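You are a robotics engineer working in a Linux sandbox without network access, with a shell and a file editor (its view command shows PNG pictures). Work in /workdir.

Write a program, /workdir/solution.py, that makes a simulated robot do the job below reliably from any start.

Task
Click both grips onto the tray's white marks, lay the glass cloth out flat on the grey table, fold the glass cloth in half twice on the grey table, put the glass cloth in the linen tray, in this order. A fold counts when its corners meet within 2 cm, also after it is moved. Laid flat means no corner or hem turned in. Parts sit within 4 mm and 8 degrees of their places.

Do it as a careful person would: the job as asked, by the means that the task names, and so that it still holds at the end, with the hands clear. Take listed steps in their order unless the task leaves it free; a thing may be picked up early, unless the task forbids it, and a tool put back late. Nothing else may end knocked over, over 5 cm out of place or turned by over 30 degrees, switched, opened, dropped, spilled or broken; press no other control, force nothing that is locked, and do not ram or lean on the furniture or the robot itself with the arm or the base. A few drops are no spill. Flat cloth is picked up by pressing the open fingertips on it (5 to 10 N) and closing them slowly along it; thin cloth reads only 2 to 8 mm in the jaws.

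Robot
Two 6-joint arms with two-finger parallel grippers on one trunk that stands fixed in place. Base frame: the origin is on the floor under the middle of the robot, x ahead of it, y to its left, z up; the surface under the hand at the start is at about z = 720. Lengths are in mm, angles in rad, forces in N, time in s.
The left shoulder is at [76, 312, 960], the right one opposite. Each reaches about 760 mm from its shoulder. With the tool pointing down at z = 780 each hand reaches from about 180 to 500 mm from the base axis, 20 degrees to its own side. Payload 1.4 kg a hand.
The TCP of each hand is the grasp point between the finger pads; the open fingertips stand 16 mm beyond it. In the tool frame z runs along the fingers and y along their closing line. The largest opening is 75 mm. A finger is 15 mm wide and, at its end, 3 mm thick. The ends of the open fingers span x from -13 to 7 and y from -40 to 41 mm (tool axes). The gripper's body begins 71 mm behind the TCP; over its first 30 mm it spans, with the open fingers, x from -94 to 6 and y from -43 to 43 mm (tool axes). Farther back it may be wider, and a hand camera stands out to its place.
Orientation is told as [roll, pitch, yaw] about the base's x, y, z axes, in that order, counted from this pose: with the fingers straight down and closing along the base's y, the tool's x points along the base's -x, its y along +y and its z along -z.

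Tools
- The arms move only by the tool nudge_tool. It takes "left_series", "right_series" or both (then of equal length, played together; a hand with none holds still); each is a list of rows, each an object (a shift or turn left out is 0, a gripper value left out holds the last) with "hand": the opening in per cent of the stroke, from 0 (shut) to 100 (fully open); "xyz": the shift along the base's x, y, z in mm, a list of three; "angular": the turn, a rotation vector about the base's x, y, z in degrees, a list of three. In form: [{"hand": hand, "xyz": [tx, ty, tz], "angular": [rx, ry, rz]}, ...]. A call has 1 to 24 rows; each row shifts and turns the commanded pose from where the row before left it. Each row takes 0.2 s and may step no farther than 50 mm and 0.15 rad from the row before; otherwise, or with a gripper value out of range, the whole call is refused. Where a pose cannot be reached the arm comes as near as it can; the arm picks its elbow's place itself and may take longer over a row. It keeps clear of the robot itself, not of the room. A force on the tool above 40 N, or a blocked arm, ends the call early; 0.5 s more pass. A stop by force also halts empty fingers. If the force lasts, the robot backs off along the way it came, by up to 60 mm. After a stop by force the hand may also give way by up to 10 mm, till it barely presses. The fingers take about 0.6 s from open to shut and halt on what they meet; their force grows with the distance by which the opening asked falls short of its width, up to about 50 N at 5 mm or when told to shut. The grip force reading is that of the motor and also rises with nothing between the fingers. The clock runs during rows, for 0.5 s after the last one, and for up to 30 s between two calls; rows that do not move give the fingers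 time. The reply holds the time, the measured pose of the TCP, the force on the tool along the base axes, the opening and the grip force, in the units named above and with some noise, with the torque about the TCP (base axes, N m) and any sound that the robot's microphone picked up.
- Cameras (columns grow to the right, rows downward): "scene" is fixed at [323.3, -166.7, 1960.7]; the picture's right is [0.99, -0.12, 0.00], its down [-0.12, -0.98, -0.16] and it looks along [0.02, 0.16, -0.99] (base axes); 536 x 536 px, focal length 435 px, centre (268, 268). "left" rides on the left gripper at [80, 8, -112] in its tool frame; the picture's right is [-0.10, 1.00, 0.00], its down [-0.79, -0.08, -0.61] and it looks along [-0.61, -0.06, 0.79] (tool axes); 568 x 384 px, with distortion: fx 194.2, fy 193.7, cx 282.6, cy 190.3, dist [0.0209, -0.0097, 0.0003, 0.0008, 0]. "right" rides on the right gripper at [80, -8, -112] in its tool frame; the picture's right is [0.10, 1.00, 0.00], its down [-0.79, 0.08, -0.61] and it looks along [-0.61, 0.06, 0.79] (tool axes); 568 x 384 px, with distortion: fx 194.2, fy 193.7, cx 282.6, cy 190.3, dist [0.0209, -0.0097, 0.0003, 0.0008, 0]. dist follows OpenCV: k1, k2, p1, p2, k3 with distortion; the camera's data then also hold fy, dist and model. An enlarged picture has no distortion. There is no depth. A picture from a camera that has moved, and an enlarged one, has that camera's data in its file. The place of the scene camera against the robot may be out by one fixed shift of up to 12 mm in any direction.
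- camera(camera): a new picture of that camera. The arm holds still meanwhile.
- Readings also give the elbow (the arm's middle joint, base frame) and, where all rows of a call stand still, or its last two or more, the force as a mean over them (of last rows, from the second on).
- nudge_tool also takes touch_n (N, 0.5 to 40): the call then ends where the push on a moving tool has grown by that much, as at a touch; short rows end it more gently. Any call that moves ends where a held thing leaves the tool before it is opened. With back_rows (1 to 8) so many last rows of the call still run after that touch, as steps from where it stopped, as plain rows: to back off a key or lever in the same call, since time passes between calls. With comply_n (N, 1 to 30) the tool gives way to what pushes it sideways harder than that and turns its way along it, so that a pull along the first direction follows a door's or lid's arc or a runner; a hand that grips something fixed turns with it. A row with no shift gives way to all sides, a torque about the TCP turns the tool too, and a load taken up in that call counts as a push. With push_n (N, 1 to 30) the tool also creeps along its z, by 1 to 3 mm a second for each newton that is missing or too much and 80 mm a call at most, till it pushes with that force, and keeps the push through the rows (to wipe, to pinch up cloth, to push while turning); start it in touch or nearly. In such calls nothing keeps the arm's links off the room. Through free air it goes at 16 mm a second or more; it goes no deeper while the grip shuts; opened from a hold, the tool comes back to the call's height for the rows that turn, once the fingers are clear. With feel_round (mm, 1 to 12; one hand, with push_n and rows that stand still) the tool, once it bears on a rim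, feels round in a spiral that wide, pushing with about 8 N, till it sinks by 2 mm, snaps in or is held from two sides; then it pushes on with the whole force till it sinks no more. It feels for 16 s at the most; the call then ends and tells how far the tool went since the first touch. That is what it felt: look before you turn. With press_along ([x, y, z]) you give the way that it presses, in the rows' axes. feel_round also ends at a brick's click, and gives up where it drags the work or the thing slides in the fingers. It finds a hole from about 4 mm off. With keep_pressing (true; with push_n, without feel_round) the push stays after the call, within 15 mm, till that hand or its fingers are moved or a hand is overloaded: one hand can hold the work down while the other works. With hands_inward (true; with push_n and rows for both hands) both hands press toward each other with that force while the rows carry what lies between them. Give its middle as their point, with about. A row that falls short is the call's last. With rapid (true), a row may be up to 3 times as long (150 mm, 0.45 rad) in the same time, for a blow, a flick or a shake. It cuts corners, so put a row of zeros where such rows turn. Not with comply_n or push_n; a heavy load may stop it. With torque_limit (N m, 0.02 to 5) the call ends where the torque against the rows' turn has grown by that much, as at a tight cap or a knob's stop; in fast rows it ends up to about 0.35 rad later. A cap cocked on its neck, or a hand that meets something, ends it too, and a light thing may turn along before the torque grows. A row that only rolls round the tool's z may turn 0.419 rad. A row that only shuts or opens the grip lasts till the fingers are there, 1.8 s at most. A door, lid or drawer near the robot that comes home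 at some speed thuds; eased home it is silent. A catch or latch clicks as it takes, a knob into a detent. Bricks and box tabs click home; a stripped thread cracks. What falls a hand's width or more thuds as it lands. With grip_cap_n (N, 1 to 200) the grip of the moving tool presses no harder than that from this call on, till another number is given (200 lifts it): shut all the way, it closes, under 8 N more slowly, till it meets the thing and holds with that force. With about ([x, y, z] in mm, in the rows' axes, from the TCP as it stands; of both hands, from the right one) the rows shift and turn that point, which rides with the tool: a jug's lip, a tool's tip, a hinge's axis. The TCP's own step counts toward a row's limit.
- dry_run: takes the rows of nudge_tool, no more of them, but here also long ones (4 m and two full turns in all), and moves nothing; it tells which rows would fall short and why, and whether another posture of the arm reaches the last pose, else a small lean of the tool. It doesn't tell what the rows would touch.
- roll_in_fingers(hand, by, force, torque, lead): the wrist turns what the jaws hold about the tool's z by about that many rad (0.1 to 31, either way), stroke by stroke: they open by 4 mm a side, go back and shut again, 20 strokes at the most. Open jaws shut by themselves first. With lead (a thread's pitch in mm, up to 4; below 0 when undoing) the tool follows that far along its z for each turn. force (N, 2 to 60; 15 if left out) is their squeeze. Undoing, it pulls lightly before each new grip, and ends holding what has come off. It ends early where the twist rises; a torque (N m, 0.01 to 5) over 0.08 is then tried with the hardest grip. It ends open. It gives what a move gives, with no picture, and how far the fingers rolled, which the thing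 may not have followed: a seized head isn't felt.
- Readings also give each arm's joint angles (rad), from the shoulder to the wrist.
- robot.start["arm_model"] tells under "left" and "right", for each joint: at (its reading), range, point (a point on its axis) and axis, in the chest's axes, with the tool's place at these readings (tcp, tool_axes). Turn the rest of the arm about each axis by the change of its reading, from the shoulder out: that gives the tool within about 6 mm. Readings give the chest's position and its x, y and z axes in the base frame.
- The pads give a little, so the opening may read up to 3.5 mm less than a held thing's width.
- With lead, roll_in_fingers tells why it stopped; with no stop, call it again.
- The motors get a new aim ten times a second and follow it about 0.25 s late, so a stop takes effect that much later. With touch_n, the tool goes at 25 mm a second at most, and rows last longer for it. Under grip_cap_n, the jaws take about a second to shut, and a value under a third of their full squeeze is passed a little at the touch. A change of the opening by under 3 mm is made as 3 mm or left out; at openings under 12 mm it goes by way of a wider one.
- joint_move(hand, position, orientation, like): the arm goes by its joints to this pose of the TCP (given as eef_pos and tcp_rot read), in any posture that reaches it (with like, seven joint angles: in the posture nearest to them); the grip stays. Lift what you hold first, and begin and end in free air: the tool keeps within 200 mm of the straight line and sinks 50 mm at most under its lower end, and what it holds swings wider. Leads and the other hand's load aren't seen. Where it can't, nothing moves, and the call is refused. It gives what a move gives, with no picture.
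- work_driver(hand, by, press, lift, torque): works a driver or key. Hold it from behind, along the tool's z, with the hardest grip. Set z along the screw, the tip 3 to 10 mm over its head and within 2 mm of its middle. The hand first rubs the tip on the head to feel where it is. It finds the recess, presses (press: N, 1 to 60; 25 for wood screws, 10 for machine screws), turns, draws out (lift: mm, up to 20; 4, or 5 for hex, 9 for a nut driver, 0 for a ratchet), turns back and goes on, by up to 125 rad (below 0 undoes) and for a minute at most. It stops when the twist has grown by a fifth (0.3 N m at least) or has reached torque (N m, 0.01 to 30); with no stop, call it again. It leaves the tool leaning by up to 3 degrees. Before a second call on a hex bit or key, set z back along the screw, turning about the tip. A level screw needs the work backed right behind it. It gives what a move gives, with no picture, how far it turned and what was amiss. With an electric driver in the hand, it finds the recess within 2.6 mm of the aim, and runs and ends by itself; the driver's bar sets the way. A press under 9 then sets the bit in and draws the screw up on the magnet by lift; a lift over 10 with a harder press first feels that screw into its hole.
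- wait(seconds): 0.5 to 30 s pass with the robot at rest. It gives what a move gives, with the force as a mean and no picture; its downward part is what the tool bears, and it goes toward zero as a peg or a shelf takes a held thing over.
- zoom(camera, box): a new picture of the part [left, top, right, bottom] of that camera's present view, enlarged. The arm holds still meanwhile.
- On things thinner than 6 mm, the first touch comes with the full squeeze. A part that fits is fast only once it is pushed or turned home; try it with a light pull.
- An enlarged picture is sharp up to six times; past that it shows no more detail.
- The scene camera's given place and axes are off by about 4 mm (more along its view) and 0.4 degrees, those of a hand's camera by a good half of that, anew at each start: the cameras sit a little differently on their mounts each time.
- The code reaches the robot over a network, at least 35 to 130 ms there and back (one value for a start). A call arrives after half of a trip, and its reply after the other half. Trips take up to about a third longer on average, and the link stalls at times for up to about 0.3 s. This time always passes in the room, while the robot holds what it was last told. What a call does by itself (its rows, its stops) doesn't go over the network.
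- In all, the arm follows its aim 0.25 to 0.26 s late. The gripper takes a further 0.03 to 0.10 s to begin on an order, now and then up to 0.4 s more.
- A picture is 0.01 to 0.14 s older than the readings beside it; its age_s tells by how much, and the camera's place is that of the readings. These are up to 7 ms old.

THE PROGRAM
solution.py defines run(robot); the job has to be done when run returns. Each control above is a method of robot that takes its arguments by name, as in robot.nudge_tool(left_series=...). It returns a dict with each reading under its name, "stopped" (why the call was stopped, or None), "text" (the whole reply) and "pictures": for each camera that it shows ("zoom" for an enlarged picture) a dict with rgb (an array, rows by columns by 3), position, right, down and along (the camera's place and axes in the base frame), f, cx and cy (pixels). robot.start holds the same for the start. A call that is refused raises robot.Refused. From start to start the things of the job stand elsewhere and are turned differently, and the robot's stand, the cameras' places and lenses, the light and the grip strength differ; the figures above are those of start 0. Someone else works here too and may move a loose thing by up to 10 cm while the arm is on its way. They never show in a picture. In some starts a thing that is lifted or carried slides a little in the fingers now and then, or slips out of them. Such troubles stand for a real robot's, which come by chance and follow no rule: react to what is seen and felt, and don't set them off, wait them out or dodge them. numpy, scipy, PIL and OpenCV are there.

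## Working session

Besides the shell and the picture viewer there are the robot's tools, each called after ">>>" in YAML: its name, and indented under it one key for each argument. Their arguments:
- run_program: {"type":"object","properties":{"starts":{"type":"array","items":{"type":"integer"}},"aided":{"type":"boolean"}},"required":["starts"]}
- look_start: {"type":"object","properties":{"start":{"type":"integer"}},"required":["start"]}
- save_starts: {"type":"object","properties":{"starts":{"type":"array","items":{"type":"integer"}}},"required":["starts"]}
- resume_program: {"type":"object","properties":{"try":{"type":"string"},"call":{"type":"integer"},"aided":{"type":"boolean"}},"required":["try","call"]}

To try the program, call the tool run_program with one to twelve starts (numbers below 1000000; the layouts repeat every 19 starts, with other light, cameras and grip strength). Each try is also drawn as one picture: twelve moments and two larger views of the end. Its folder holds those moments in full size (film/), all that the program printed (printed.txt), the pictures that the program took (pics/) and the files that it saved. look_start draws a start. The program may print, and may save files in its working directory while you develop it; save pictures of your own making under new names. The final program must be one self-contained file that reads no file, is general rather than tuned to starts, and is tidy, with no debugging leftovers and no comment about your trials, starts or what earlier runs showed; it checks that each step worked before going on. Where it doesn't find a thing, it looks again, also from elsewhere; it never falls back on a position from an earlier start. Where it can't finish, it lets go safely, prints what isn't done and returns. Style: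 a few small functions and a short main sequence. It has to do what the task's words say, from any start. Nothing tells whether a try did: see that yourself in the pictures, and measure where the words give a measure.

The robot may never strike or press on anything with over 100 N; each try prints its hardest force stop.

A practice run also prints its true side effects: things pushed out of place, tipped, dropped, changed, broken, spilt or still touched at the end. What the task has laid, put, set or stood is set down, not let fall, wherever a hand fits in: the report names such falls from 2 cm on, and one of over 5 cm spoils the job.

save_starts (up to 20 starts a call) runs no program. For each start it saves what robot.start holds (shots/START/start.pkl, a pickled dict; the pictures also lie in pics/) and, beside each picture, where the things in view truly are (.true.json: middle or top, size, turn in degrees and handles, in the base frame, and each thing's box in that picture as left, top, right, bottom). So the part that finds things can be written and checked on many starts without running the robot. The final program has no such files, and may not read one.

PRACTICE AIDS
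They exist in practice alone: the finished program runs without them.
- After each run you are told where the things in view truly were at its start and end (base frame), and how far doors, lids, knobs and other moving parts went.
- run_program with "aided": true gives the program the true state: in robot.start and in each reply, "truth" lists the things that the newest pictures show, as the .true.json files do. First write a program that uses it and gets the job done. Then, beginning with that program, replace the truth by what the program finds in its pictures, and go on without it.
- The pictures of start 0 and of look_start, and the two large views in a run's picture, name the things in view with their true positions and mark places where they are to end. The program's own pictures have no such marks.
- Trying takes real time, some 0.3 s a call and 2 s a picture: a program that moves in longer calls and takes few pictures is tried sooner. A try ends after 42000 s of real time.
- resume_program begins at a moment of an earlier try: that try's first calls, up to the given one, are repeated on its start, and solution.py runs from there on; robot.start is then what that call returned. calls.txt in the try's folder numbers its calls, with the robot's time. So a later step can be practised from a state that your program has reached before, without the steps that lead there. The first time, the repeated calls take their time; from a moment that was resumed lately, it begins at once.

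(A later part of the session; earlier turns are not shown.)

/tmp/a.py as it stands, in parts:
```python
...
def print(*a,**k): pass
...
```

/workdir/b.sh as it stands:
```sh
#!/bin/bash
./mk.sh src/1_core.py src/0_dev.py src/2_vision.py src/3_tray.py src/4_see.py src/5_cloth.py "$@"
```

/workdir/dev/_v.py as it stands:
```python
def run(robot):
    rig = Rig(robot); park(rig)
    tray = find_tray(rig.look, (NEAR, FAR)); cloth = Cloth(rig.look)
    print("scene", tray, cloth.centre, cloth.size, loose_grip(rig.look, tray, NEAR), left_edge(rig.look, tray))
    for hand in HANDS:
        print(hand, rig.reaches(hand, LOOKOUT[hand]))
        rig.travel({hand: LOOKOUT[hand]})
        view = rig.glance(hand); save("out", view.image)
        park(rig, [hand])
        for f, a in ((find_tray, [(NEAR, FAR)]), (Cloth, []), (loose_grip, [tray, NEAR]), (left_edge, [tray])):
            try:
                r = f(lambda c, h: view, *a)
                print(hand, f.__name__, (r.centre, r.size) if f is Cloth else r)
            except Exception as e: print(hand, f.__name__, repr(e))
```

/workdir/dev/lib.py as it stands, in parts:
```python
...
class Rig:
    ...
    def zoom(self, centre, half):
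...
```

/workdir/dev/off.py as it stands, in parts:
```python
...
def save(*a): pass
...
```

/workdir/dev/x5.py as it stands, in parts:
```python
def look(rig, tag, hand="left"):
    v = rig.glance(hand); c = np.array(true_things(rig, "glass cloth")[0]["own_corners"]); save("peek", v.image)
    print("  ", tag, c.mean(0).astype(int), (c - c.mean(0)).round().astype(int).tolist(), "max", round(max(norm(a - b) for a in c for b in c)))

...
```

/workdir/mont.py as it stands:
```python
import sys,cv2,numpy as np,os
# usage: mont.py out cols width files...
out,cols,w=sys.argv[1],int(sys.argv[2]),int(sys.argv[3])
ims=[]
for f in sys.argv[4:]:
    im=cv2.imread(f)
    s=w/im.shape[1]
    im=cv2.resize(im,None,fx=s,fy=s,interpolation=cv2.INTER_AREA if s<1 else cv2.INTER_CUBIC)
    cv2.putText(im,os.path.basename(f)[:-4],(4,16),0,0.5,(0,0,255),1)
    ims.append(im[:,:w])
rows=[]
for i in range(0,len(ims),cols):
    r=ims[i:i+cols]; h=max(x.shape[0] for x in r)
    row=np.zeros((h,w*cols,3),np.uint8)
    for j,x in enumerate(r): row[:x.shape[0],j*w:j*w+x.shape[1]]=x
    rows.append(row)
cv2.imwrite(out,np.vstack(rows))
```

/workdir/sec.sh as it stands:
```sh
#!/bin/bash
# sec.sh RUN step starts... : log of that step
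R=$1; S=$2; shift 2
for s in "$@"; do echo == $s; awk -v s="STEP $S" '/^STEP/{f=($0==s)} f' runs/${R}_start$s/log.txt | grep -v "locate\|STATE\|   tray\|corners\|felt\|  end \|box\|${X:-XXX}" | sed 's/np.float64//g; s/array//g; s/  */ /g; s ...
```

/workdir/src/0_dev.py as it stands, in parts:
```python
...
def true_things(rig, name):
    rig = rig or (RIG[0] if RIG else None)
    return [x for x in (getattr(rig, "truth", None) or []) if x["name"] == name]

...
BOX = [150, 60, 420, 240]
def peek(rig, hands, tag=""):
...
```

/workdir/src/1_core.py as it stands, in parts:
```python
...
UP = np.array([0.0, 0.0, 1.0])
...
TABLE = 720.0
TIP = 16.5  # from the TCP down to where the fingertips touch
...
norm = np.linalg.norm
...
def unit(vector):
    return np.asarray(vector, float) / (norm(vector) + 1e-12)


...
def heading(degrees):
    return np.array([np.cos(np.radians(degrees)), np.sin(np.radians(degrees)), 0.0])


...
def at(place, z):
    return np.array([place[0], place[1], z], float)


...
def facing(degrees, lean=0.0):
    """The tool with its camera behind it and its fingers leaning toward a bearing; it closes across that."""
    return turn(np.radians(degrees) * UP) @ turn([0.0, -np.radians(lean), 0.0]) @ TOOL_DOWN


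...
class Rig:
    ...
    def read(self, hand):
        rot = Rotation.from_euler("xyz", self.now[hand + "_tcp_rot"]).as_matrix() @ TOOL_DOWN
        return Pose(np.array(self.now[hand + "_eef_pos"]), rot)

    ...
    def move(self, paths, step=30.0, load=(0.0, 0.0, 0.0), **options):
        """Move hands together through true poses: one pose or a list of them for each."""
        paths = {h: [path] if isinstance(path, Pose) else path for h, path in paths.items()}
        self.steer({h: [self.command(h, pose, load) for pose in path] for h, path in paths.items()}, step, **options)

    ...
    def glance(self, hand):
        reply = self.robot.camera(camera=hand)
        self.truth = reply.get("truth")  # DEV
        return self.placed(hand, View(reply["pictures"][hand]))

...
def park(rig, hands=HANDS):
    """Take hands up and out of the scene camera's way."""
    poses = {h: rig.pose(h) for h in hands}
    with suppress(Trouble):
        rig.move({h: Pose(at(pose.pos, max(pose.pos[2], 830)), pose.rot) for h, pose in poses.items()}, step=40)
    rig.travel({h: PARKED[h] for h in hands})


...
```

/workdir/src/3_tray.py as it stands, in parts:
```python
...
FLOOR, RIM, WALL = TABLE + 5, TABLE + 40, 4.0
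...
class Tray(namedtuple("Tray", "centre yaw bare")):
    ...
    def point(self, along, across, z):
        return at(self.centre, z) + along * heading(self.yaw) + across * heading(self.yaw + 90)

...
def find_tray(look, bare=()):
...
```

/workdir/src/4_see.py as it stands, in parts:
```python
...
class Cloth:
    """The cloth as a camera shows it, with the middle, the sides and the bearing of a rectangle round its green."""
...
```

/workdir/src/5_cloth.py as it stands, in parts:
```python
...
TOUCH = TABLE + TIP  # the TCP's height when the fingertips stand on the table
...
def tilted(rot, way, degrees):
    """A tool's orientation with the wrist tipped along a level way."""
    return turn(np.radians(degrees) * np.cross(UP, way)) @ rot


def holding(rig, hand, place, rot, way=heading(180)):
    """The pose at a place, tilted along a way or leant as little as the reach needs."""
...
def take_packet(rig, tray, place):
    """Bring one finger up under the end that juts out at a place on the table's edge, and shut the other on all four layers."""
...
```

View /workdir/m.png

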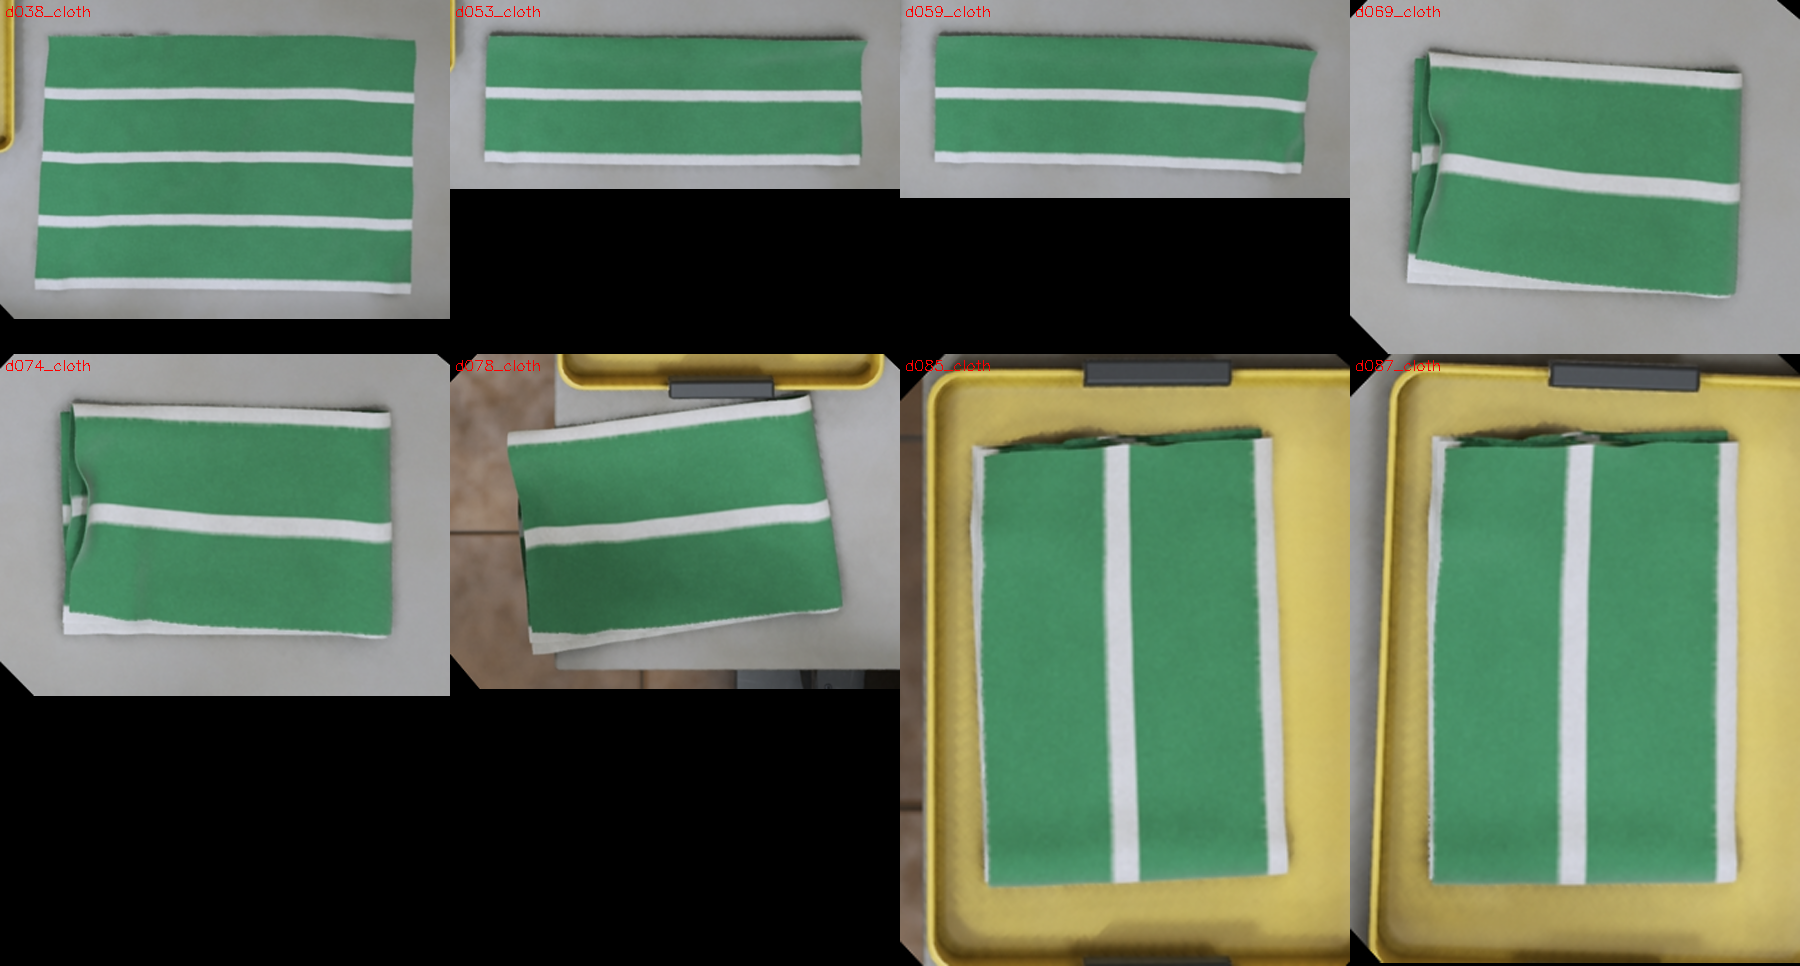

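```bash
cd /workdir && W=170 ./sec.sh 177 stow 106 108 | grep "==\|peek"; python3 mont.py m.png 6 330 $(ls runs/178_start506/d*peek.png | tail -6) $(ls runs/177_start106/d*peek.png | tail -6) $(ls runs/177_start108/d*peek.png | tail -6) $(ls runs/178_start505/d*peek.png | tail -6); grep "peek shut\|box" runs/178_start506/log.txt | cut -c1-100
```

```text
== 106
 peek under [[340, 475, 727]] c0 [260 486 721] 0-3 [-15 -14 4] 1-2 [ -7 -19 -1] 0-1 [-8 6 1] 3-2 [ 0 1 -4]
 peek up [[340, 473, 762]] c0 [262 488 723] 0-3 [-16 -13 -1] 1-2 [-10 -19 -7] 0-1 [-6 7 2] 3-2 [ 0 1 -4]
 peek shut 4.0 [[337, 491, 743]] c0 [268 491 724] 0-3 [-10 -9 -10] 1-2 [ -9 -15 -24] 0-1 [-2 8 3] 3-2 [ -1 2 -11]
 peek hang [[469, 362, 989]] c0 [496 426 988] 0-3 [ 48 6 -11] 1-2 [ 78 -57 -55] 0-1 [-27 66 43] 3-2 [ 3 3 -1]
 peek low [[699, 362, 763]] c0 [720 422 780] 0-3 [34 4 8] 1-2 [ 41 -50 -34] 0-1 [12 64 54] 3-2 [19 10 12]
== 108
 peek under [[337, 503, 726]] c0 [272 534 722] 0-3 [ -2 -12 4] 1-2 [ -1 -17 -2] 0-1 [-9 5 2] 3-2 [-8 0 -4]
 peek up [[337, 501, 763]] c0 [272 535 722] 0-3 [ -4 -13 -5] 1-2 [ -2 -18 -9] 0-1 [-9 6 1] 3-2 [-7 1 -3]
 peek shut 5.0 [[335, 519, 744]] c0 [276 537 724] 0-3 [ -3 -11 -9] 1-2 [ -5 -17 -16] 0-1 [-6 6 3] 3-2 [-8 0 -4]
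 peek hang [[473, 395, 991]] c0 [441 459 994] 0-3 [ 6 44 5] 1-2 [45 68 3] 0-1 [-36 -19 0] 3-2 [ 3 5 -2]
 peek low [[702, 398, 761]] c0 [702 479 772] 0-3 [23 9 7] 1-2 [56 18 6] 0-1 [-25 4 5] 3-2 [ 8 13 4]
   box [ 528.  -279.7  722. ] [292.1 192.2] -27.9 folds 0 edge 430.0206255304645
   box [ 519.1 -228.2  722. ] [392.8 234.5] -9.4 folds 0 edge 430.0206255304645
   box [ 455.3 -103.2  722. ] [492.9 322. ] -0.7 folds 0 edge 430.0206255304645
   box [ 436.2 -116.9  722. ] [498.7 154.1] -0.6 folds 1 edge 430.0206255304645
   box [ 433.9 -133.6  722. ] [499.  158.4] -1.9 folds 2 edge 430.0206255304645
   box [431.1 -25.8 722. ] [257.  157.2] -6.1 folds 2 edge 430.0206255304645
   box [428.2 -29.7 722. ] [255.9 155. ] -3.1 folds 3 edge 430.0206255304645
   box [354.2 335.2 722. ] [246.6 156.1] 6.7 folds 3 edge 430.0206255304645
   peek shut 4.0 [[342, 444, 741]] c0 [0 0 0] 0-3 [0 0 0] 1-2 [0 0 0] 0-1 [0 0 0] 3-2 [0 0 0]
   box [638.6 318.6 722. ] [250.8 157.5] -89.0 folds 3 edge 430.0206255304645
```

View /workdir/m.png

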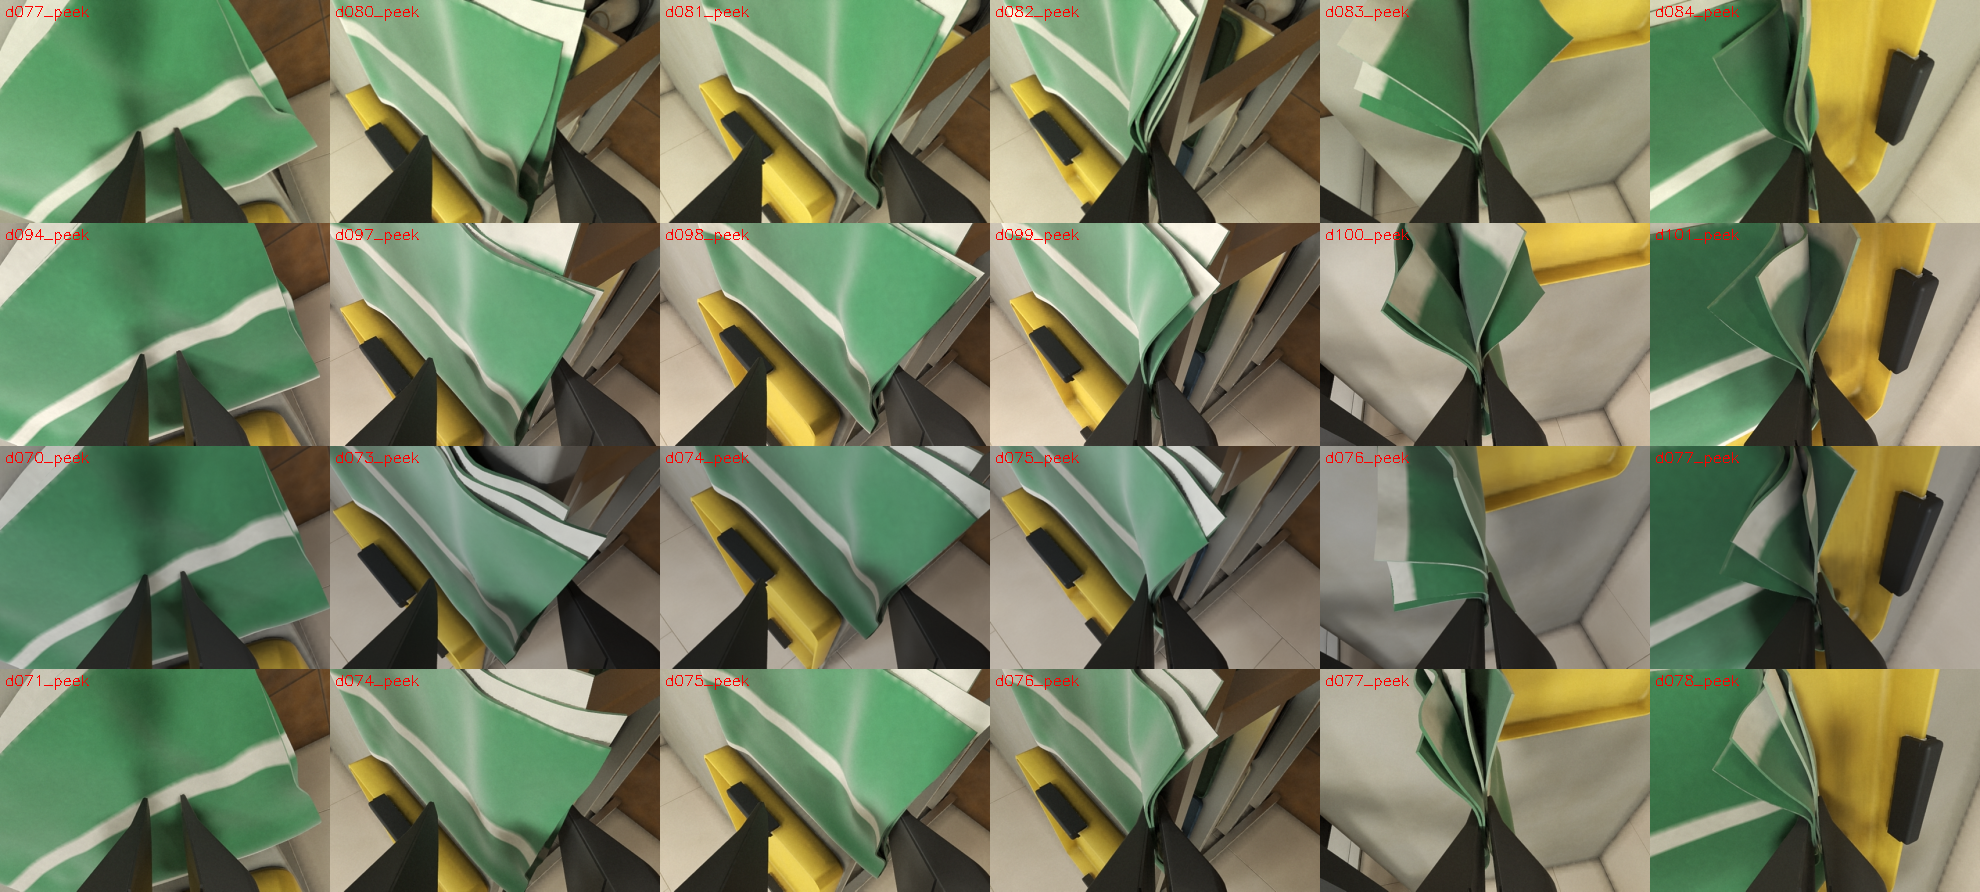

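```bash
cd /workdir && cat > dev/u4.py <<'E'
import glob,re,sys
import numpy as np
num=lambda s:[float(x) for x in re.findall(r'-?\d+\.?\d*',s)]
for R in sys.argv[1:]:
  for f in sorted(glob.glob(f'runs/{R}_start*/log.txt')):
    T=open(f).read()
    if 'STEP stow' not in T: continue
    a,b=T.split('STEP stow')[:2]
    tr=[l for l in a.split('\n') if l.startswith('   tray')][-1]; t=num(tr)
    box=num([l for l in a.split('\n') if l.startswith('   box')][-1])
    if len(t)<6: print(f[5:-8],'line',box[5],'x',box[0]); continue
    off=np.array(t[:2])-t[3:5]
    def pk(tag):
        l=[l for l in b.split('\n') if 'peek '+tag in l]
        if not l: return None
        v=[np.array(num(x)) for x in re.findall(r'\[+([^\[\]]*)\]',l[0])]
        h,c0=v[0]-np.r_[off,0],v[1]; c3=c0-v[2]; c1=c0-v[4]; c2=c3-v[5]
        return [c-h for c in (c1,c0,c3,c2)]
    s,h,l=pk('shut'),pk('hang'),pk('low')
    if l is None: continue
    fin=num([l for l in T.split('\n') if 'TRUE cloth' in l][-1].split('13:')[1])
    ang=lambda P:[int(np.degrees(np.arctan2(p[0],p[1]))) for p in P]
    print(f[5:-8],'line',box[5],'x',box[0],'wing',[int(-p[0]) for p in s],'hang ang',ang(h),'z',[int(p[2]) for p in h],'low',ang(l),'fin',max(fin))
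E
python3 dev/u4.py 164 165 171 177 178
```

```text
164_start61 line 2.0 x 352.9 wing [63, 69, 63, 60] hang ang [-17, -26, -50, -57] z [-4, -7, -11, -12] low [16, 7, -2, -18] fin 14.4
164_start63 line 0.0 x 354.5 wing [40, 46, 48, 67] hang ang [0, 0, 5, 4] z [16, 14, -25, -5] low [-1, -5, 14, 1] fin 49.6
164_start64 line 1.2 x 350.1 wing [62, 68, 66, 61] hang ang [2, -9, -26, -26] z [0, -6, -2, -1] low [19, 14, 3, -6] fin 16.3
164_start65 line 0.2 x 346.0 wing [45, 60, 62, 55] hang ang [5, -13, -41, -42] z [5, 0, -6, -5] low [5, 9, -9, -21] fin 26.2
164_start70 line 0.7 x 348.6 wing [58, 62, 62, 57] hang ang [-8, -35, -75, -91] z [18, 14, 1, -1] low [-13, -27, -30, -35] fin 12.0
164_start71 line 1.3 x 345.8 wing [70, 78, 82, 69] hang ang [4, -5, -5, -14] z [3, 8, 0, -1] low [3, -6, -5, -13] fin 18.5
164_start73 line 2.0 x 350.8 wing [64, 68, 69, 59] hang ang [0, -3, -64, -72] z [7, 7, -15, -8] low [2, 0, -18, -33] fin 17.7
164_start76 line 4.2 x 344.2 wing [58, 69, 70, 61] hang ang [7, -1, -21, -35] z [7, 9, -3, -5] low [2, 0, 4, -17] fin 22.8
164_start78 line 1.2 x 349.8 wing [64, 70, 65, 60] hang ang [-2, -9, -27, -33] z [-4, -7, -2, -1] low [12, 9, -6, -17] fin 8.8
164_start79 line 1.6 x 352.3 wing [53, 59, 68, 69] hang ang [13, -11, -61, -73] z [1, -3, -28, -24] low [2, 0, -2, -28] fin 29.1
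164_start80 line 0.2 x 348.2 wing [36, 60, 63, 55] hang ang [5, 0, -13, -14] z [11, 11, 5, 0] low [2, -1, -2, -11] fin 28.0
164_start81 line 1.1 x 351.1 wing [52, 58, 46, 59] hang ang [23, 20, -53, -64] z [-1, 7, 4, -1] low [20, 9, -26, -31] fin 9.9
165_start82 line 3.8 x 350.0 wing [53, 66, 67, 65] hang ang [-4, -5, -29, -33] z [13, 15, 4, 6] low [-3, -2, -16, -29] fin 22.5
165_start83 line 1.5 x 347.1 wing [59, 67, 59, 57] hang ang [7, -25, -36, -52] z [4, 3, 3, -3] low [15, 6, 2, -18] fin 26.2
165_start84 line 1.3 x 348.5 wing [67, 71, 66, 60] hang ang [7, -2, -31, -32] z [5, 10, 6, 5] low [11, 9, -19, -33] fin 15.2
165_start85 line 1.1 x 349.3 wing [55, 60, 57, 51] hang ang [7, -18, -35, -40] z [-1, 2, -1, -2] low [17, 7, -11, -33] fin 9.4
165_start86 line 0.0 x 351.0 wing [57, 65, 62, 58] hang ang [-1, -24, -51, -75] z [1, -3, 1, -7] low [-7, -15, -32, -45] fin 9.9
165_start87 line 1.5 x 347.6 wing [56, 62, 64, 59] hang ang [29, 15, -53, -63] z [0, 6, -1, 0] low [9, 7, 6, -20] fin 7.3
165_start90 line 1.5 x 348.6 wing [58, 68, 61, 60] hang ang [14, 8, -24, -46] z [2, 4, 1, -5] low [12, 8, -4, -17] fin 20.8
165_start91 line 0.0 x 344.5 wing [51, 57, 50, 52] hang ang [59, 14, 0, -16] z [-14, 3, 4, 8] low [20, 12, 6, -3] fin 7.1
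165_start93 line 2.5 x 346.8 wing [74, 78, 61, 55] hang ang [69, -30, -31, -38] z [-44, -10, 3, 5] low [57, 20, 4, -21] fin 52.0
171_start100 line 1.8 x 349.8 wing [65, 69, 63, 61] hang ang [1, -1, -16, -36] z [-4, -1, -1, -5] low [9, 6, -5, -19] fin 11.9
171_start101 line 1.9 x 348.3 wing [58, 64, 64, 59] hang ang [1, -26, -47, -61] z [-1, -1, 3, -6] low [-3, -13, -34, -44] fin 10.4
171_start102 line 1.5 x 350.8 wing [59, 70, 69, 66] hang ang [-28, -66, -81, -87] z [-4, -18, -26, -31] low [1, -6, -19, -29] fin 19.0
171_start88 line 1.7 x 344.1 wing [53, 62, 63, 59] hang ang [0, -15, -37, -43] z [5, 7, -1, -4] low [7, -4, -17, -20] fin 11.1
171_start92 line 0.6 x 349.4 wing [54, 61, 62, 56] hang ang [-3, -8, -50, -60] z [8, 8, -2, -10] low [-25, -39, -45, -53] fin 12.1
171_start94 line 1.7 x 349.4 wing [59, 67, 66, 62] hang ang [-1, -22, -35, -48] z [2, 3, -7, -8] low [6, -1, -10, -26] fin 15.0
171_start95 line 0.4 x 346.2 wing [53, 58, 70, 67] hang ang [0, -14, -69, -79] z [10, 8, -20, -18] low [7, 5, -15, -25] fin 20.6
171_start96 line 0.6 x 347.8 wing [54, 65, 64, 59] hang ang [-4, -13, -38, -39] z [0, 2, 6, 3] low [11, 7, -7, -14] fin 15.0
171_start97 line 0.6 x 350.6 wing [56, 64, 67, 62] hang ang [4, -7, -78, -80] z [8, 0, -27, -25] low [9, 1, -7, -12] fin 24.4
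171_start98 line 0.0 x 351.5 wing [57, 63, 68, 64] hang ang [1, -37, -75, -80] z [-2, -3, -33, -28] low [17, 3, -8, -22] fin 23.1
171_start99 line 4.0 x 350.2 wing [67, 73, 68, 63] hang ang [-28, -52, -69, -80] z [-8, -13, -25, -26] low [-2, -12, -20, -30] fin 12.0
177_start105 line 0.0 x 349.5 wing [62, 69, 59, 56] hang ang [9, -12, -14, -23] z [-3, -3, 12, 11] low [11, 4, -16, -23] fin 13.9
177_start106 line 0.0 x 351.5 wing [67, 69, 59, 58] hang ang [84, 20, -18, -21] z [-44, -1, 10, 11] low [70, 16, -12, -31] fin 79.6
177_start107 line 1.6 x 349.4 wing [66, 72, 64, 59] hang ang [8, -7, -29, -34] z [-1, 4, 4, 4] low [13, 7, -13, -25] fin 8.2
177_start108 line 0.4 x 350.8 wing [61, 67, 64, 56] hang ang [-3, -39, -82, -88] z [3, 3, -2, 0] low [14, -7, -28, -41] fin 12.2
177_start109 line 0.8 x 343.9 wing [61, 69, 61, 60] hang ang [17, 1, -26, -32] z [-4, 4, 10, 11] low [15, 8, -23, -34] fin 10.5
177_start110 line 4.1 x 353.3 wing [68, 80, 70, 69] hang ang [3, -11, -16, -22] z [-7, -8, 0, -1] low [12, 6, -5, -9] fin 12.2
177_start111 line 2.1 x 344.4 wing [47, 70, 62, 57] hang ang [18, -24, -29, -30] z [-9, -2, 20, 17] low [27, 3, -21, -35] fin 24.1
177_start113 line 0.0 x 349.0 wing [58, 64, 57, 56] hang ang [9, -10, -29, -36] z [-10, -4, 6, 6] low [20, 9, -16, -23] fin 8.4
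178_start501 line 0.9 x 347.1
178_start502 line 0.5 x 349.0
178_start503 line 0.0 x 354.5
178_start504 line 1.4 x 349.6
178_start505 line 1.2 x 349.0
178_start506 line 6.7 x 354.2
178_start507 line 0.3 x 346.1
178_start508 line 0.6 x 345.4
178_start509 line 1.8 x 344.2
178_start510 line 1.2 x 351.5
```

```bash
cd /workdir && cat > rc.py <<'E'
#!/usr/bin/env python3
# rc.py step RUN_startS[:nth]... : resume specs for the STATE just before that step
import sys
out=[]
for spec in sys.argv[2:]:
    run,_,n=spec.partition(':'); parts=open(f'runs/{run}/log.txt').read().split('STEP '+sys.argv[1])
    t=float([l for l in parts[int(n or 0)].split('\n') if l.startswith('STATE')][-1].split()[1])
    calls=[l.split() for l in open(f'runs/{run}/calls.txt') if l.split()[0].isdigit()]
    c=[c for c in calls if float(c[1])<=t+.01 and 'nudge' in c[2]+c[3]][-1]
    out.append(f'{run}:{c[0]}')
print(' '.join(out))
E
chmod +x rc.py; sed -n 1,4p runs/177_start106/calls.txt | cut -c1-100; ./rc.py stow 177_start106 178_start506 165_start93 177_start108 171_start102
cat > dev/h1.py <<'E'

def wings(rig, tag):
    rig.glance("left"); c = true_things(rig, "glass cloth")
    if not c:
        rig.look((450, 300), 400); c = true_things(rig, "glass cloth")
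    save("peek", rig.robot.zoom(camera="left", box=BOX)["pictures"]["zoom"]["rgb"])
    if not c: return print("   wings", tag, None)
    pose = rig.pose("left"); under = unit(at(pose.rot[:, 1], 0)); hem = np.cross(UP, under)
    P = np.array(c[0]["own_corners"])[[1, 0, 3, 2]] - (pose.pos - rig.off)
    print("   wings", tag, "ang", np.degrees(np.arctan2(P @ under, P @ hem)).astype(int), "z", P[:, 2].astype(int), "len", norm(P[:, :2], axis=1).astype(int))


def lay_var(rig, tray, lift, hang_tilt=-8, wipe_tilt=-8, steps=True):
    start, hem = rig.pose("left").pos, heading(0) @ rig.pose("left").rot
    lean, last = np.degrees(np.arctan2(hem[2], -hem[0])), 85

    def carried(place, degrees, tilt=-8):
        ahead = heading(degrees + 90)
        return holding(rig, "left", place, tilted(facing(degrees, lean), ahead, tilt), ahead)

    def over(along, height, tilt=-8):
        return carried(tray.point(along, 14, FLOOR + TIP + height), tray.yaw - 90, tilt)

    path = [carried(start + (0, y, z), 0, tilt) for y, z, tilt in lift] + [carried(at(start + (0, -180, 0), TOUCH + 295), -30, hang_tilt), over(-130, 295, hang_tilt), over(-146, 245, hang_tilt)]
    wings(rig, "shut")
    for i, part in enumerate([[p] for p in path] if steps else [path]):
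        rig.move({"left": part}, step=15 if i < 2 and steps else 20); wings(rig, f"lift{i}")
    wipe = ((-148, 226), (-115, 212), (-70, 197), (-20, 175))
    rig.move({"left": [over(*stage, wipe_tilt) for stage in wipe]}, step=14); wings(rig, "wiped")
    rig.move({"left": [over(*stage) for stage in ((20, 135, wipe_tilt), (50, 90), (75, 45), (last, 18))]}, step=14); wings(rig, "low")
    rig.move({"left": [over(last + opening / 2, 18) for opening in (14, 26)]}, openings=(14, 26))
    rig.move({"left": [over(last + 35, 18), over(last + 38, 45), over(last + 30, 90)]}, step=15)
    park(rig, ["left"]); Cloth(rig.look)

OLD = ((-18, 14, 20), (-36, 25, -8), (-90, 110, -8), (-160, 194, -8))
def T(lift=OLD, aside=-12, **k):
    def test(rig):
        tray, cloth = find_tray(rig.look), Cloth(rig.look)
        rig.look(tray.centre, 210)
        rig.off = at(tray.centre - [t for t in true_things(rig, "linen tray") if "centre" in t][0]["centre"][:2], 0)
        take_packet(rig, tray, at((cloth.centre[0] + aside, EDGES[rig.name]), TABLE))
        lay_var(rig, tray, lift, **k)
    return test
E
./x5.py h1 "T()" $(./rc.py stow 177_start106 178_start506 165_start93 177_start108 171_start102)
```

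```text
1 0.8 s nudge_tool
2 3.8 s nudge_tool
3 3.9 s zoom
4 4.0 s zoom
177_start106:559 178_start506:520 165_start93:557 177_start108:460 171_start102:483
177_start106 559 544.7
178_start506 520 495.4
165_start93 557 523.7
177_start108 460 441.9
171_start102 483 451.5
built
```

>>> resume_program:
  try: "177_start106"
  call: 559
  aided: true

```text
start 106: the program ran to its end; ended at 596 s after 59 calls; force stops 0; side effects: none; picture: runs/179_start106/film.png
truly, at the start (base frame, mm): linen tray middle [392.0, 298.0, 740.0], turned -86.0 degrees; tray grip middle [341.0, 314.0, 736.0], turned -86.0 degrees; tray grip middle [443.0, 281.0, 736.0], turned -86.0 degrees; glass cloth middle [439.0, -218.0, 738.0], its own corners [[384.0, -104.0, 721.0], [526.0, -128.0, 721.0], [432.0, -250.0, 743.0], [275.0, -310.0, 722.0]], 30% lying open; grey table top [547.0, -11.0, 720.0], turned -90.0 degrees; linen tray top [392.0, 298.0, 725.0], turned 4.0 degrees
truly, at the end (base frame, mm): linen tray middle [614.0, 340.0, 740.0], turned -91.0 degrees; tray grip middle [451.0, 341.0, 759.0], turned -91.0 degrees; tray grip middle [777.0, 338.0, 759.0], turned -90.0 degrees; glass cloth middle [634.0, 345.0, 729.0], its own corners [[753.0, 421.0, 726.0], [709.0, 357.0, 726.0], [757.0, 413.0, 736.0], [757.0, 416.0, 730.0]], 26% lying open; grey table top [547.0, -11.0, 720.0], turned -90.0 degrees; linen tray top [614.0, 340.0, 725.0], turned -1.0 degrees
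```

>>> resume_program:
  try: "178_start506"
  call: 520
  aided: true

```text
start 506: the program ran to its end; ended at 553 s after 59 calls; force stops 0; side effects: none; picture: runs/180_start506/film.png
truly, at the start (base frame, mm): linen tray middle [499.0, 259.0, 740.0], turned -95.0 degrees; tray grip middle [451.0, 283.0, 736.0], turned -95.0 degrees; tray grip middle [547.0, 234.0, 736.0], turned -95.0 degrees; glass cloth middle [539.0, -268.0, 738.0], its own corners [[484.0, -154.0, 721.0], [626.0, -178.0, 721.0], [532.0, -300.0, 743.0], [375.0, -360.0, 722.0]], 30% lying open; grey table top [647.0, -61.0, 720.0], turned -90.0 degrees; linen tray top [499.0, 259.0, 725.0], turned -5.0 degrees
truly, at the end (base frame, mm): linen tray middle [642.0, 295.0, 740.0], turned -90.0 degrees; tray grip middle [479.0, 295.0, 759.0], turned -90.0 degrees; tray grip middle [805.0, 295.0, 759.0], turned -90.0 degrees; glass cloth middle [654.0, 315.0, 729.0], its own corners [[772.0, 398.0, 726.0], [728.0, 329.0, 726.0], [766.0, 389.0, 737.0], [770.0, 393.0, 728.0]], 26% lying open; grey table top [647.0, -61.0, 720.0], turned -90.0 degrees; linen tray top [642.0, 295.0, 725.0], turned 0.0 degrees
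```

```bash
cd /workdir && cat > wl.sh <<'E'
#!/bin/bash
# wl.sh N : wings log of the last N runs
D=$(ls -dv runs/* | tail -$1)
for d in $D; do echo == $d; grep "wings\|note\|peek shut" $d/log.txt | cut -c1-120; grep "TRUE cloth" $d/log.txt | tail -1 | sed 's/.*13://'; done
python3 mont.py m.png ${2:-7} 280 $(for d in $D; do ls $d/d*peek.png | tail -n +3; ls $d/d*cloth.png; done); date
E
chmod +x wl.sh; ./wl.sh 2
```

```text
== runs/179_start106
   peek shut 4.0 [[335, 491, 743]] c0 [266 491 723] 0-3 [-12  -9  -9] 1-2 [-11 -17 -16] 0-1 [-3  9  2] 3-2 [-2  1 -5]
   wings shut ang [12 20 29 29] z [-22 -20 -11  -6] len [66 70 59 57]
   wings lift0 ang [ 9 13 21 19] z [-22 -15  -3   0] len [68 73 64 61]
   wings lift1 ang [14 14 14 13] z [-15  -5   8   8] len [71 76 64 62]
   wings lift2 ang [ 16   6 -15 -17] z [-16  -5   9  11] len [73 78 69 68]
   wings lift3 ang [ 66   9 -18 -22] z [-43  -5   7   8] len [56 80 71 70]
   wings lift4 ang [ 64   7 -14 -16] z [-40  -4   8   9] len [61 80 72 71]
   wings lift5 ang [ 78  -4 -32 -33] z [-42   2   8  10] len [57 76 65 64]
   wings lift6 ang [ 77   5 -22 -24] z [-47  -4   8  10] len [55 77 66 66]
   wings wiped ang [ 84   0 -27 -33] z [-48  -3   2   3] len [53 76 65 64]
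   wings low ang [ 72  30  -1 -32] z [-38  14   6  -9] len [12 71 64 58]
 [77.7 74.4  6.7  7.5 13.4 76.2] {}
== runs/180_start506
   peek shut 4.0 [[341, 445, 742]] c0 [268 443 728] 0-3 [-8  0 -5] 1-2 [ -8   0 -17] 0-1 [-5  6  6] 3-2 [-5  6 -6]
   wings shut ang [13 17 17 13] z [-19 -13  -8  -2] len [78 83 75 70]
   wings lift0 ang [6 7 7 3] z [-20 -10  -7  -5] len [82 87 79 74]
   wings lift1 ang [11  7  7  1] z [-13  -4  -1  -1] len [83 89 80 74]
   wings lift2 ang [16  3 -4 -9] z [-14  -5  -3  -6] len [84 89 82 76]
   wings lift3 ang [ 31   6  -5 -10] z [-17  -4  -4  -6] len [82 90 83 77]
   wings lift4 ang [ 56  -1 -12 -21] z [-29  -5  -5  -9] len [68 92 85 78]
   wings lift5 ang [ 44 -61 -65 -71] z [-15 -23 -27 -26] len [67 71 68 63]
   wings lift6 ang [ 58 -47 -56 -59] z [-30 -13 -21 -19] len [57 80 74 70]
   wings wiped ang [ 58 -32 -44 -49] z [-41  -7 -21 -22] len [46 85 77 70]
   wings low ang [ -1   2  -3 -19] z [-35   9  11 -11] len [17 85 76 76]
 [81.8 71.9 10.6  5.7 15.4 76.6] {}
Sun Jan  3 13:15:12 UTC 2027
```

View /workdir/m.png

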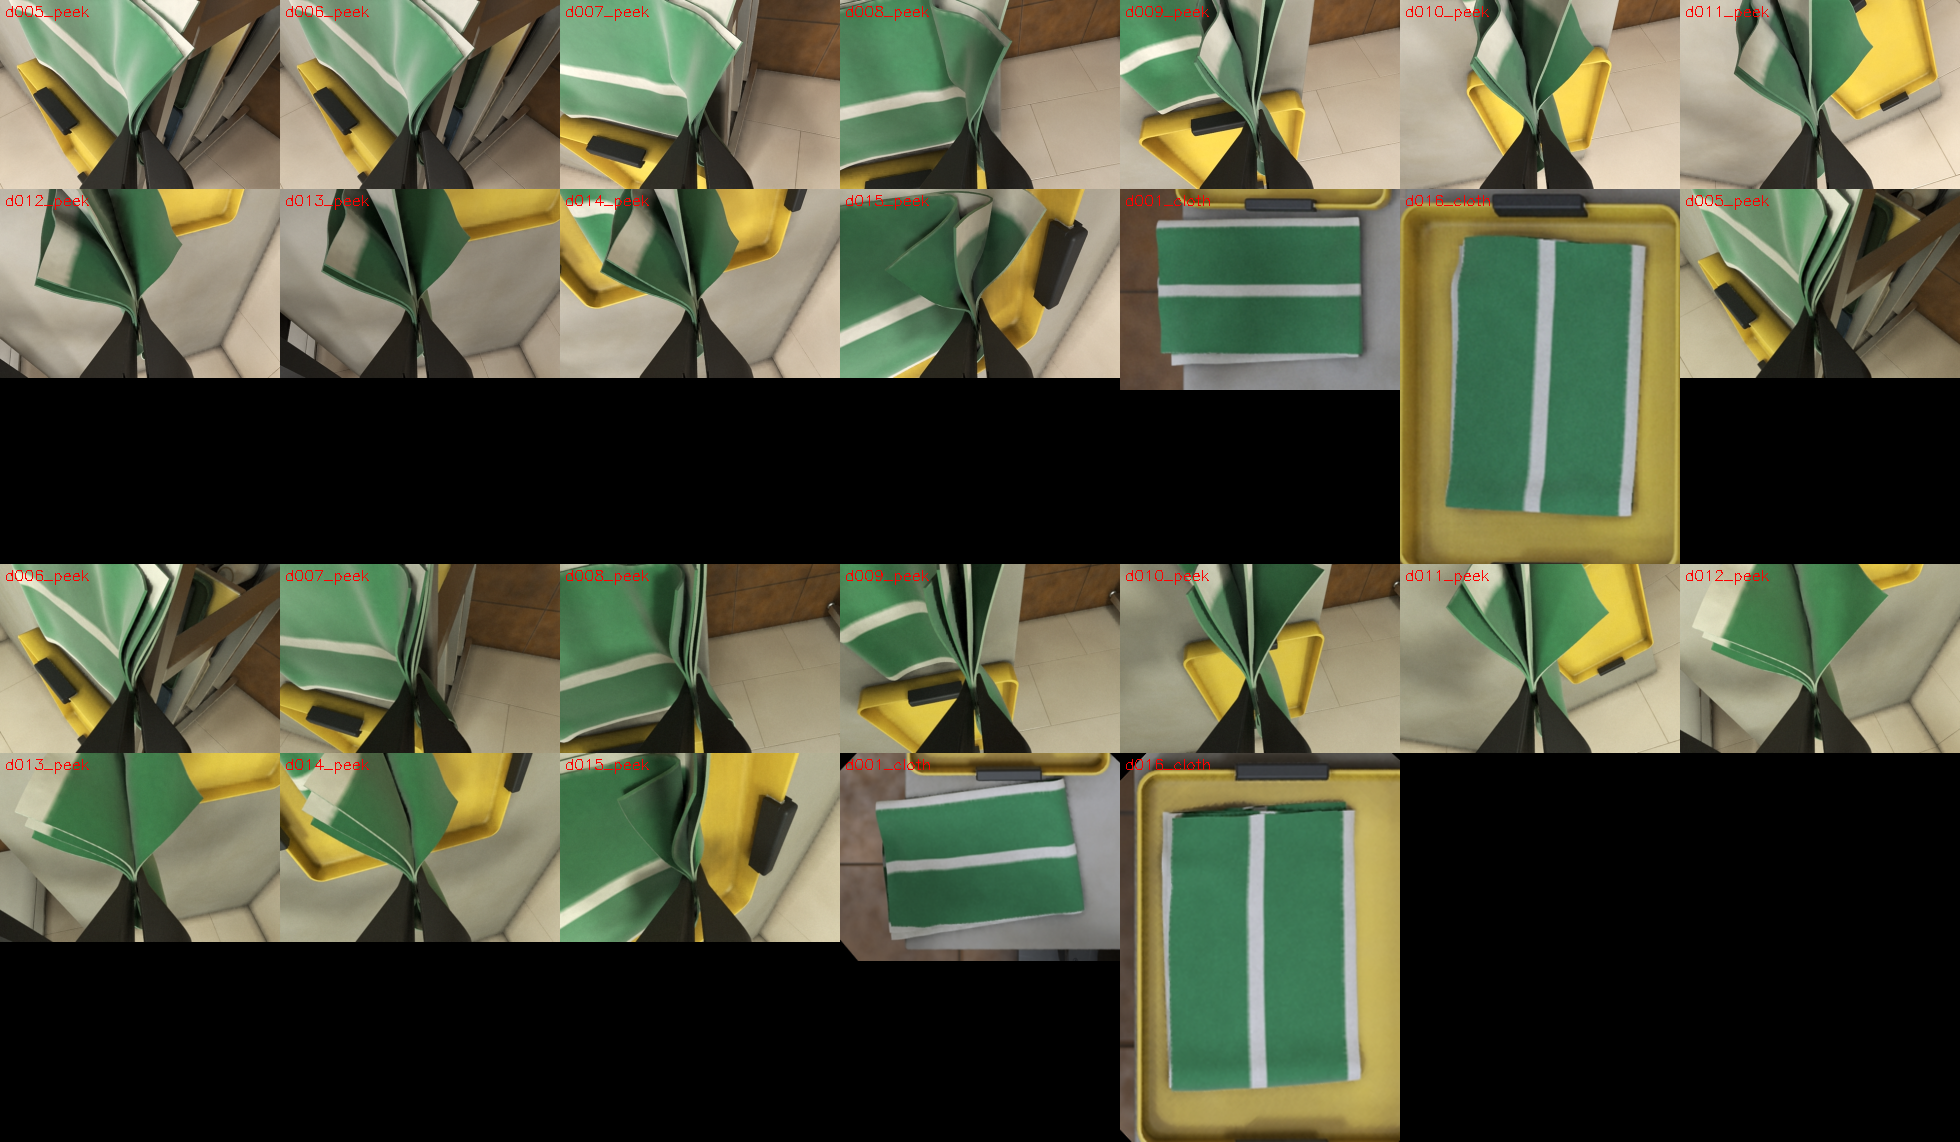

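```bash
cd /workdir; S="177_start106:559 178_start506:520 165_start93:557 177_start108:460 171_start102:483"; echo $S > .stow; ./x5.py h1 "T(((-18,14,20),(-36,25,-8),(-120,100,-22),(-215,180,-22)))" $S
```

```text
177_start106 559 544.7
178_start506 520 495.4
165_start93 557 523.7
177_start108 460 441.9
171_start102 483 451.5
built
```

>>> resume_program:
  try: "177_start106"
  call: 559
  aided: true

```text
start 106: the program ran to its end; ended at 597 s after 58 calls; force stops 0; side effects: none; picture: runs/181_start106/film.png
truly, at the start (base frame, mm): linen tray middle [392.0, 298.0, 740.0], turned -86.0 degrees; tray grip middle [341.0, 314.0, 736.0], turned -86.0 degrees; tray grip middle [443.0, 281.0, 736.0], turned -86.0 degrees; glass cloth middle [439.0, -218.0, 738.0], its own corners [[384.0, -104.0, 721.0], [526.0, -128.0, 721.0], [432.0, -250.0, 743.0], [275.0, -310.0, 722.0]], 30% lying open; grey table top [547.0, -11.0, 720.0], turned -90.0 degrees; linen tray top [392.0, 298.0, 725.0], turned 4.0 degrees
truly, at the end (base frame, mm): linen tray middle [614.0, 340.0, 740.0], turned -91.0 degrees; tray grip middle [451.0, 341.0, 759.0], turned -91.0 degrees; tray grip middle [777.0, 338.0, 759.0], turned -90.0 degrees; glass cloth middle [635.0, 345.0, 728.0], its own corners [[755.0, 427.0, 728.0], [749.0, 420.0, 726.0], [758.0, 419.0, 734.0], [758.0, 422.0, 728.0]], 26% lying open; grey table top [547.0, -11.0, 720.0], turned -90.0 degrees; linen tray top [614.0, 340.0, 725.0], turned -1.0 degrees
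```

>>> resume_program:
  try: "178_start506"
  call: 520
  aided: true

```text
start 506: the program ran to its end; ended at 554 s after 61 calls; force stops 0; side effects: none; picture: runs/182_start506/film.png
truly, at the start (base frame, mm): linen tray middle [499.0, 259.0, 740.0], turned -95.0 degrees; tray grip middle [451.0, 283.0, 736.0], turned -95.0 degrees; tray grip middle [547.0, 234.0, 736.0], turned -95.0 degrees; glass cloth middle [539.0, -268.0, 738.0], its own corners [[484.0, -154.0, 721.0], [626.0, -178.0, 721.0], [532.0, -300.0, 743.0], [375.0, -360.0, 722.0]], 30% lying open; grey table top [647.0, -61.0, 720.0], turned -90.0 degrees; linen tray top [499.0, 259.0, 725.0], turned -5.0 degrees
truly, at the end (base frame, mm): linen tray middle [642.0, 295.0, 740.0], turned -90.0 degrees; tray grip middle [479.0, 295.0, 759.0], turned -90.0 degrees; tray grip middle [805.0, 295.0, 759.0], turned -90.0 degrees; glass cloth middle [649.0, 308.0, 729.0], its own corners [[764.0, 397.0, 726.0], [733.0, 334.0, 726.0], [760.0, 386.0, 738.0], [763.0, 392.0, 732.0]], 26% lying open; grey table top [647.0, -61.0, 720.0], turned -90.0 degrees; linen tray top [642.0, 295.0, 725.0], turned 0.0 degrees
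```

```bash
cd /workdir && ./wl.sh 2
```

```text
== runs/181_start106
   peek shut 4.0 [[337, 490, 743]] c0 [268 491 723] 0-3 [-12  -9  -8] 1-2 [-12 -18 -14] 0-1 [-2  9  2] 3-2 [-2  0 -4]
   wings shut ang [13 21 30 31] z [-21 -19 -11  -7] len [67 70 59 58]
   wings lift0 ang [10 14 22 21] z [-21 -14  -3   0] len [70 74 64 62]
   wings lift1 ang [14 15 13 10] z [-14  -4   9  10] len [72 76 65 64]
   wings lift2 ang [ 13  -1 -30 -33] z [-11  -6   0   3] len [76 80 69 70]
   wings lift3 ang [  0  -8 -35 -37] z [-17  -9  -1   2] len [77 82 70 70]
   wings lift4 ang [ 31   6 -20 -22] z [-15  -2   6   8] len [75 81 72 72]
   wings lift5 ang [  3 -13 -45 -50] z [-8  2  4  5] len [72 74 62 61]
   wings lift6 ang [ 22   2 -28 -33] z [-12  -1   6   8] len [74 77 66 65]
   wings wiped ang [ 21   0 -34 -41] z [-9  0  1  2] len [74 75 63 62]
   wings low ang [ 18  12 -15 -31] z [-7 10  4 -5] len [71 73 66 62]
 [ 9.4 12.1  6.7  5.8 10.4  9.4] {}
== runs/182_start506
   peek shut 4.0 [[340, 446, 741]] c0 [266 442 729] 0-3 [-9 -1 -4] 1-2 [ -8  -1 -17] 0-1 [-6  5  7] 3-2 [-5  5 -6]
   wings shut ang [12 16 17 13] z [-19 -12  -8  -2] len [78 84 75 70]
   wings lift0 ang [7 8 8 5] z [-22 -10  -7  -5] len [80 86 78 72]
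   wings lift1 ang [12  8  8  2] z [-13  -3   0   0] len [82 88 80 72]
   wings lift2 ang [ 11   0 -20 -21] z [ -8  -6 -11 -10] len [84 89 77 72]
   wings lift3 ang [  6  -7 -23 -24] z [ -9  -9 -11 -11] len [84 87 76 72]
   wings lift4 ang [ 54   3 -11 -15] z [-24  -4  -4  -6] len [69 92 85 79]
   wings lift5 ang [ 44  -5 -24 -27] z [-16  -5  -4  -7] len [66 86 81 76]
   wings lift6 ang [ 52  -4 -17 -18] z [-30  -5  -2  -5] len [58 88 83 78]
   wings wiped ang [ 56  -2 -13 -17] z [-32  -3  -2  -6] len [54 89 83 78]
   wings low ang [ 17   2 -10 -18] z [-30  10   9  -5] len [24 83 75 73]
 [70.2 59.8  9.   7.9 16.8 65.6] {}
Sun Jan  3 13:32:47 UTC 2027
```

```bash
cd /workdir && ./x5.py h1 "T(((-18,14,20),(-36,25,-8),(-115,103,-22),(-200,185,-22)), hang_tilt=-24, wipe_tilt=-24)" $(cat .stow) | tail -1
```

```text
built
```

>>> resume_program:
  try: "177_start106"
  call: 559
  aided: true

```text
start 106: the program ran to its end; ended at 597 s after 58 calls; force stops 0; side effects: none; picture: runs/183_start106/film.png
truly, at the start (base frame, mm): linen tray middle [392.0, 298.0, 740.0], turned -86.0 degrees; tray grip middle [341.0, 314.0, 736.0], turned -86.0 degrees; tray grip middle [443.0, 281.0, 736.0], turned -86.0 degrees; glass cloth middle [439.0, -218.0, 738.0], its own corners [[384.0, -104.0, 721.0], [526.0, -128.0, 721.0], [432.0, -250.0, 743.0], [275.0, -310.0, 722.0]], 30% lying open; grey table top [547.0, -11.0, 720.0], turned -90.0 degrees; linen tray top [392.0, 298.0, 725.0], turned 4.0 degrees
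truly, at the end (base frame, mm): linen tray middle [614.0, 340.0, 740.0], turned -91.0 degrees; tray grip middle [451.0, 341.0, 759.0], turned -91.0 degrees; tray grip middle [777.0, 338.0, 759.0], turned -90.0 degrees; glass cloth middle [639.0, 344.0, 728.0], its own corners [[761.0, 425.0, 727.0], [756.0, 418.0, 726.0], [757.0, 419.0, 733.0], [761.0, 421.0, 729.0]], 27% lying open; grey table top [547.0, -11.0, 720.0], turned -90.0 degrees; linen tray top [614.0, 340.0, 725.0], turned -1.0 degrees
```

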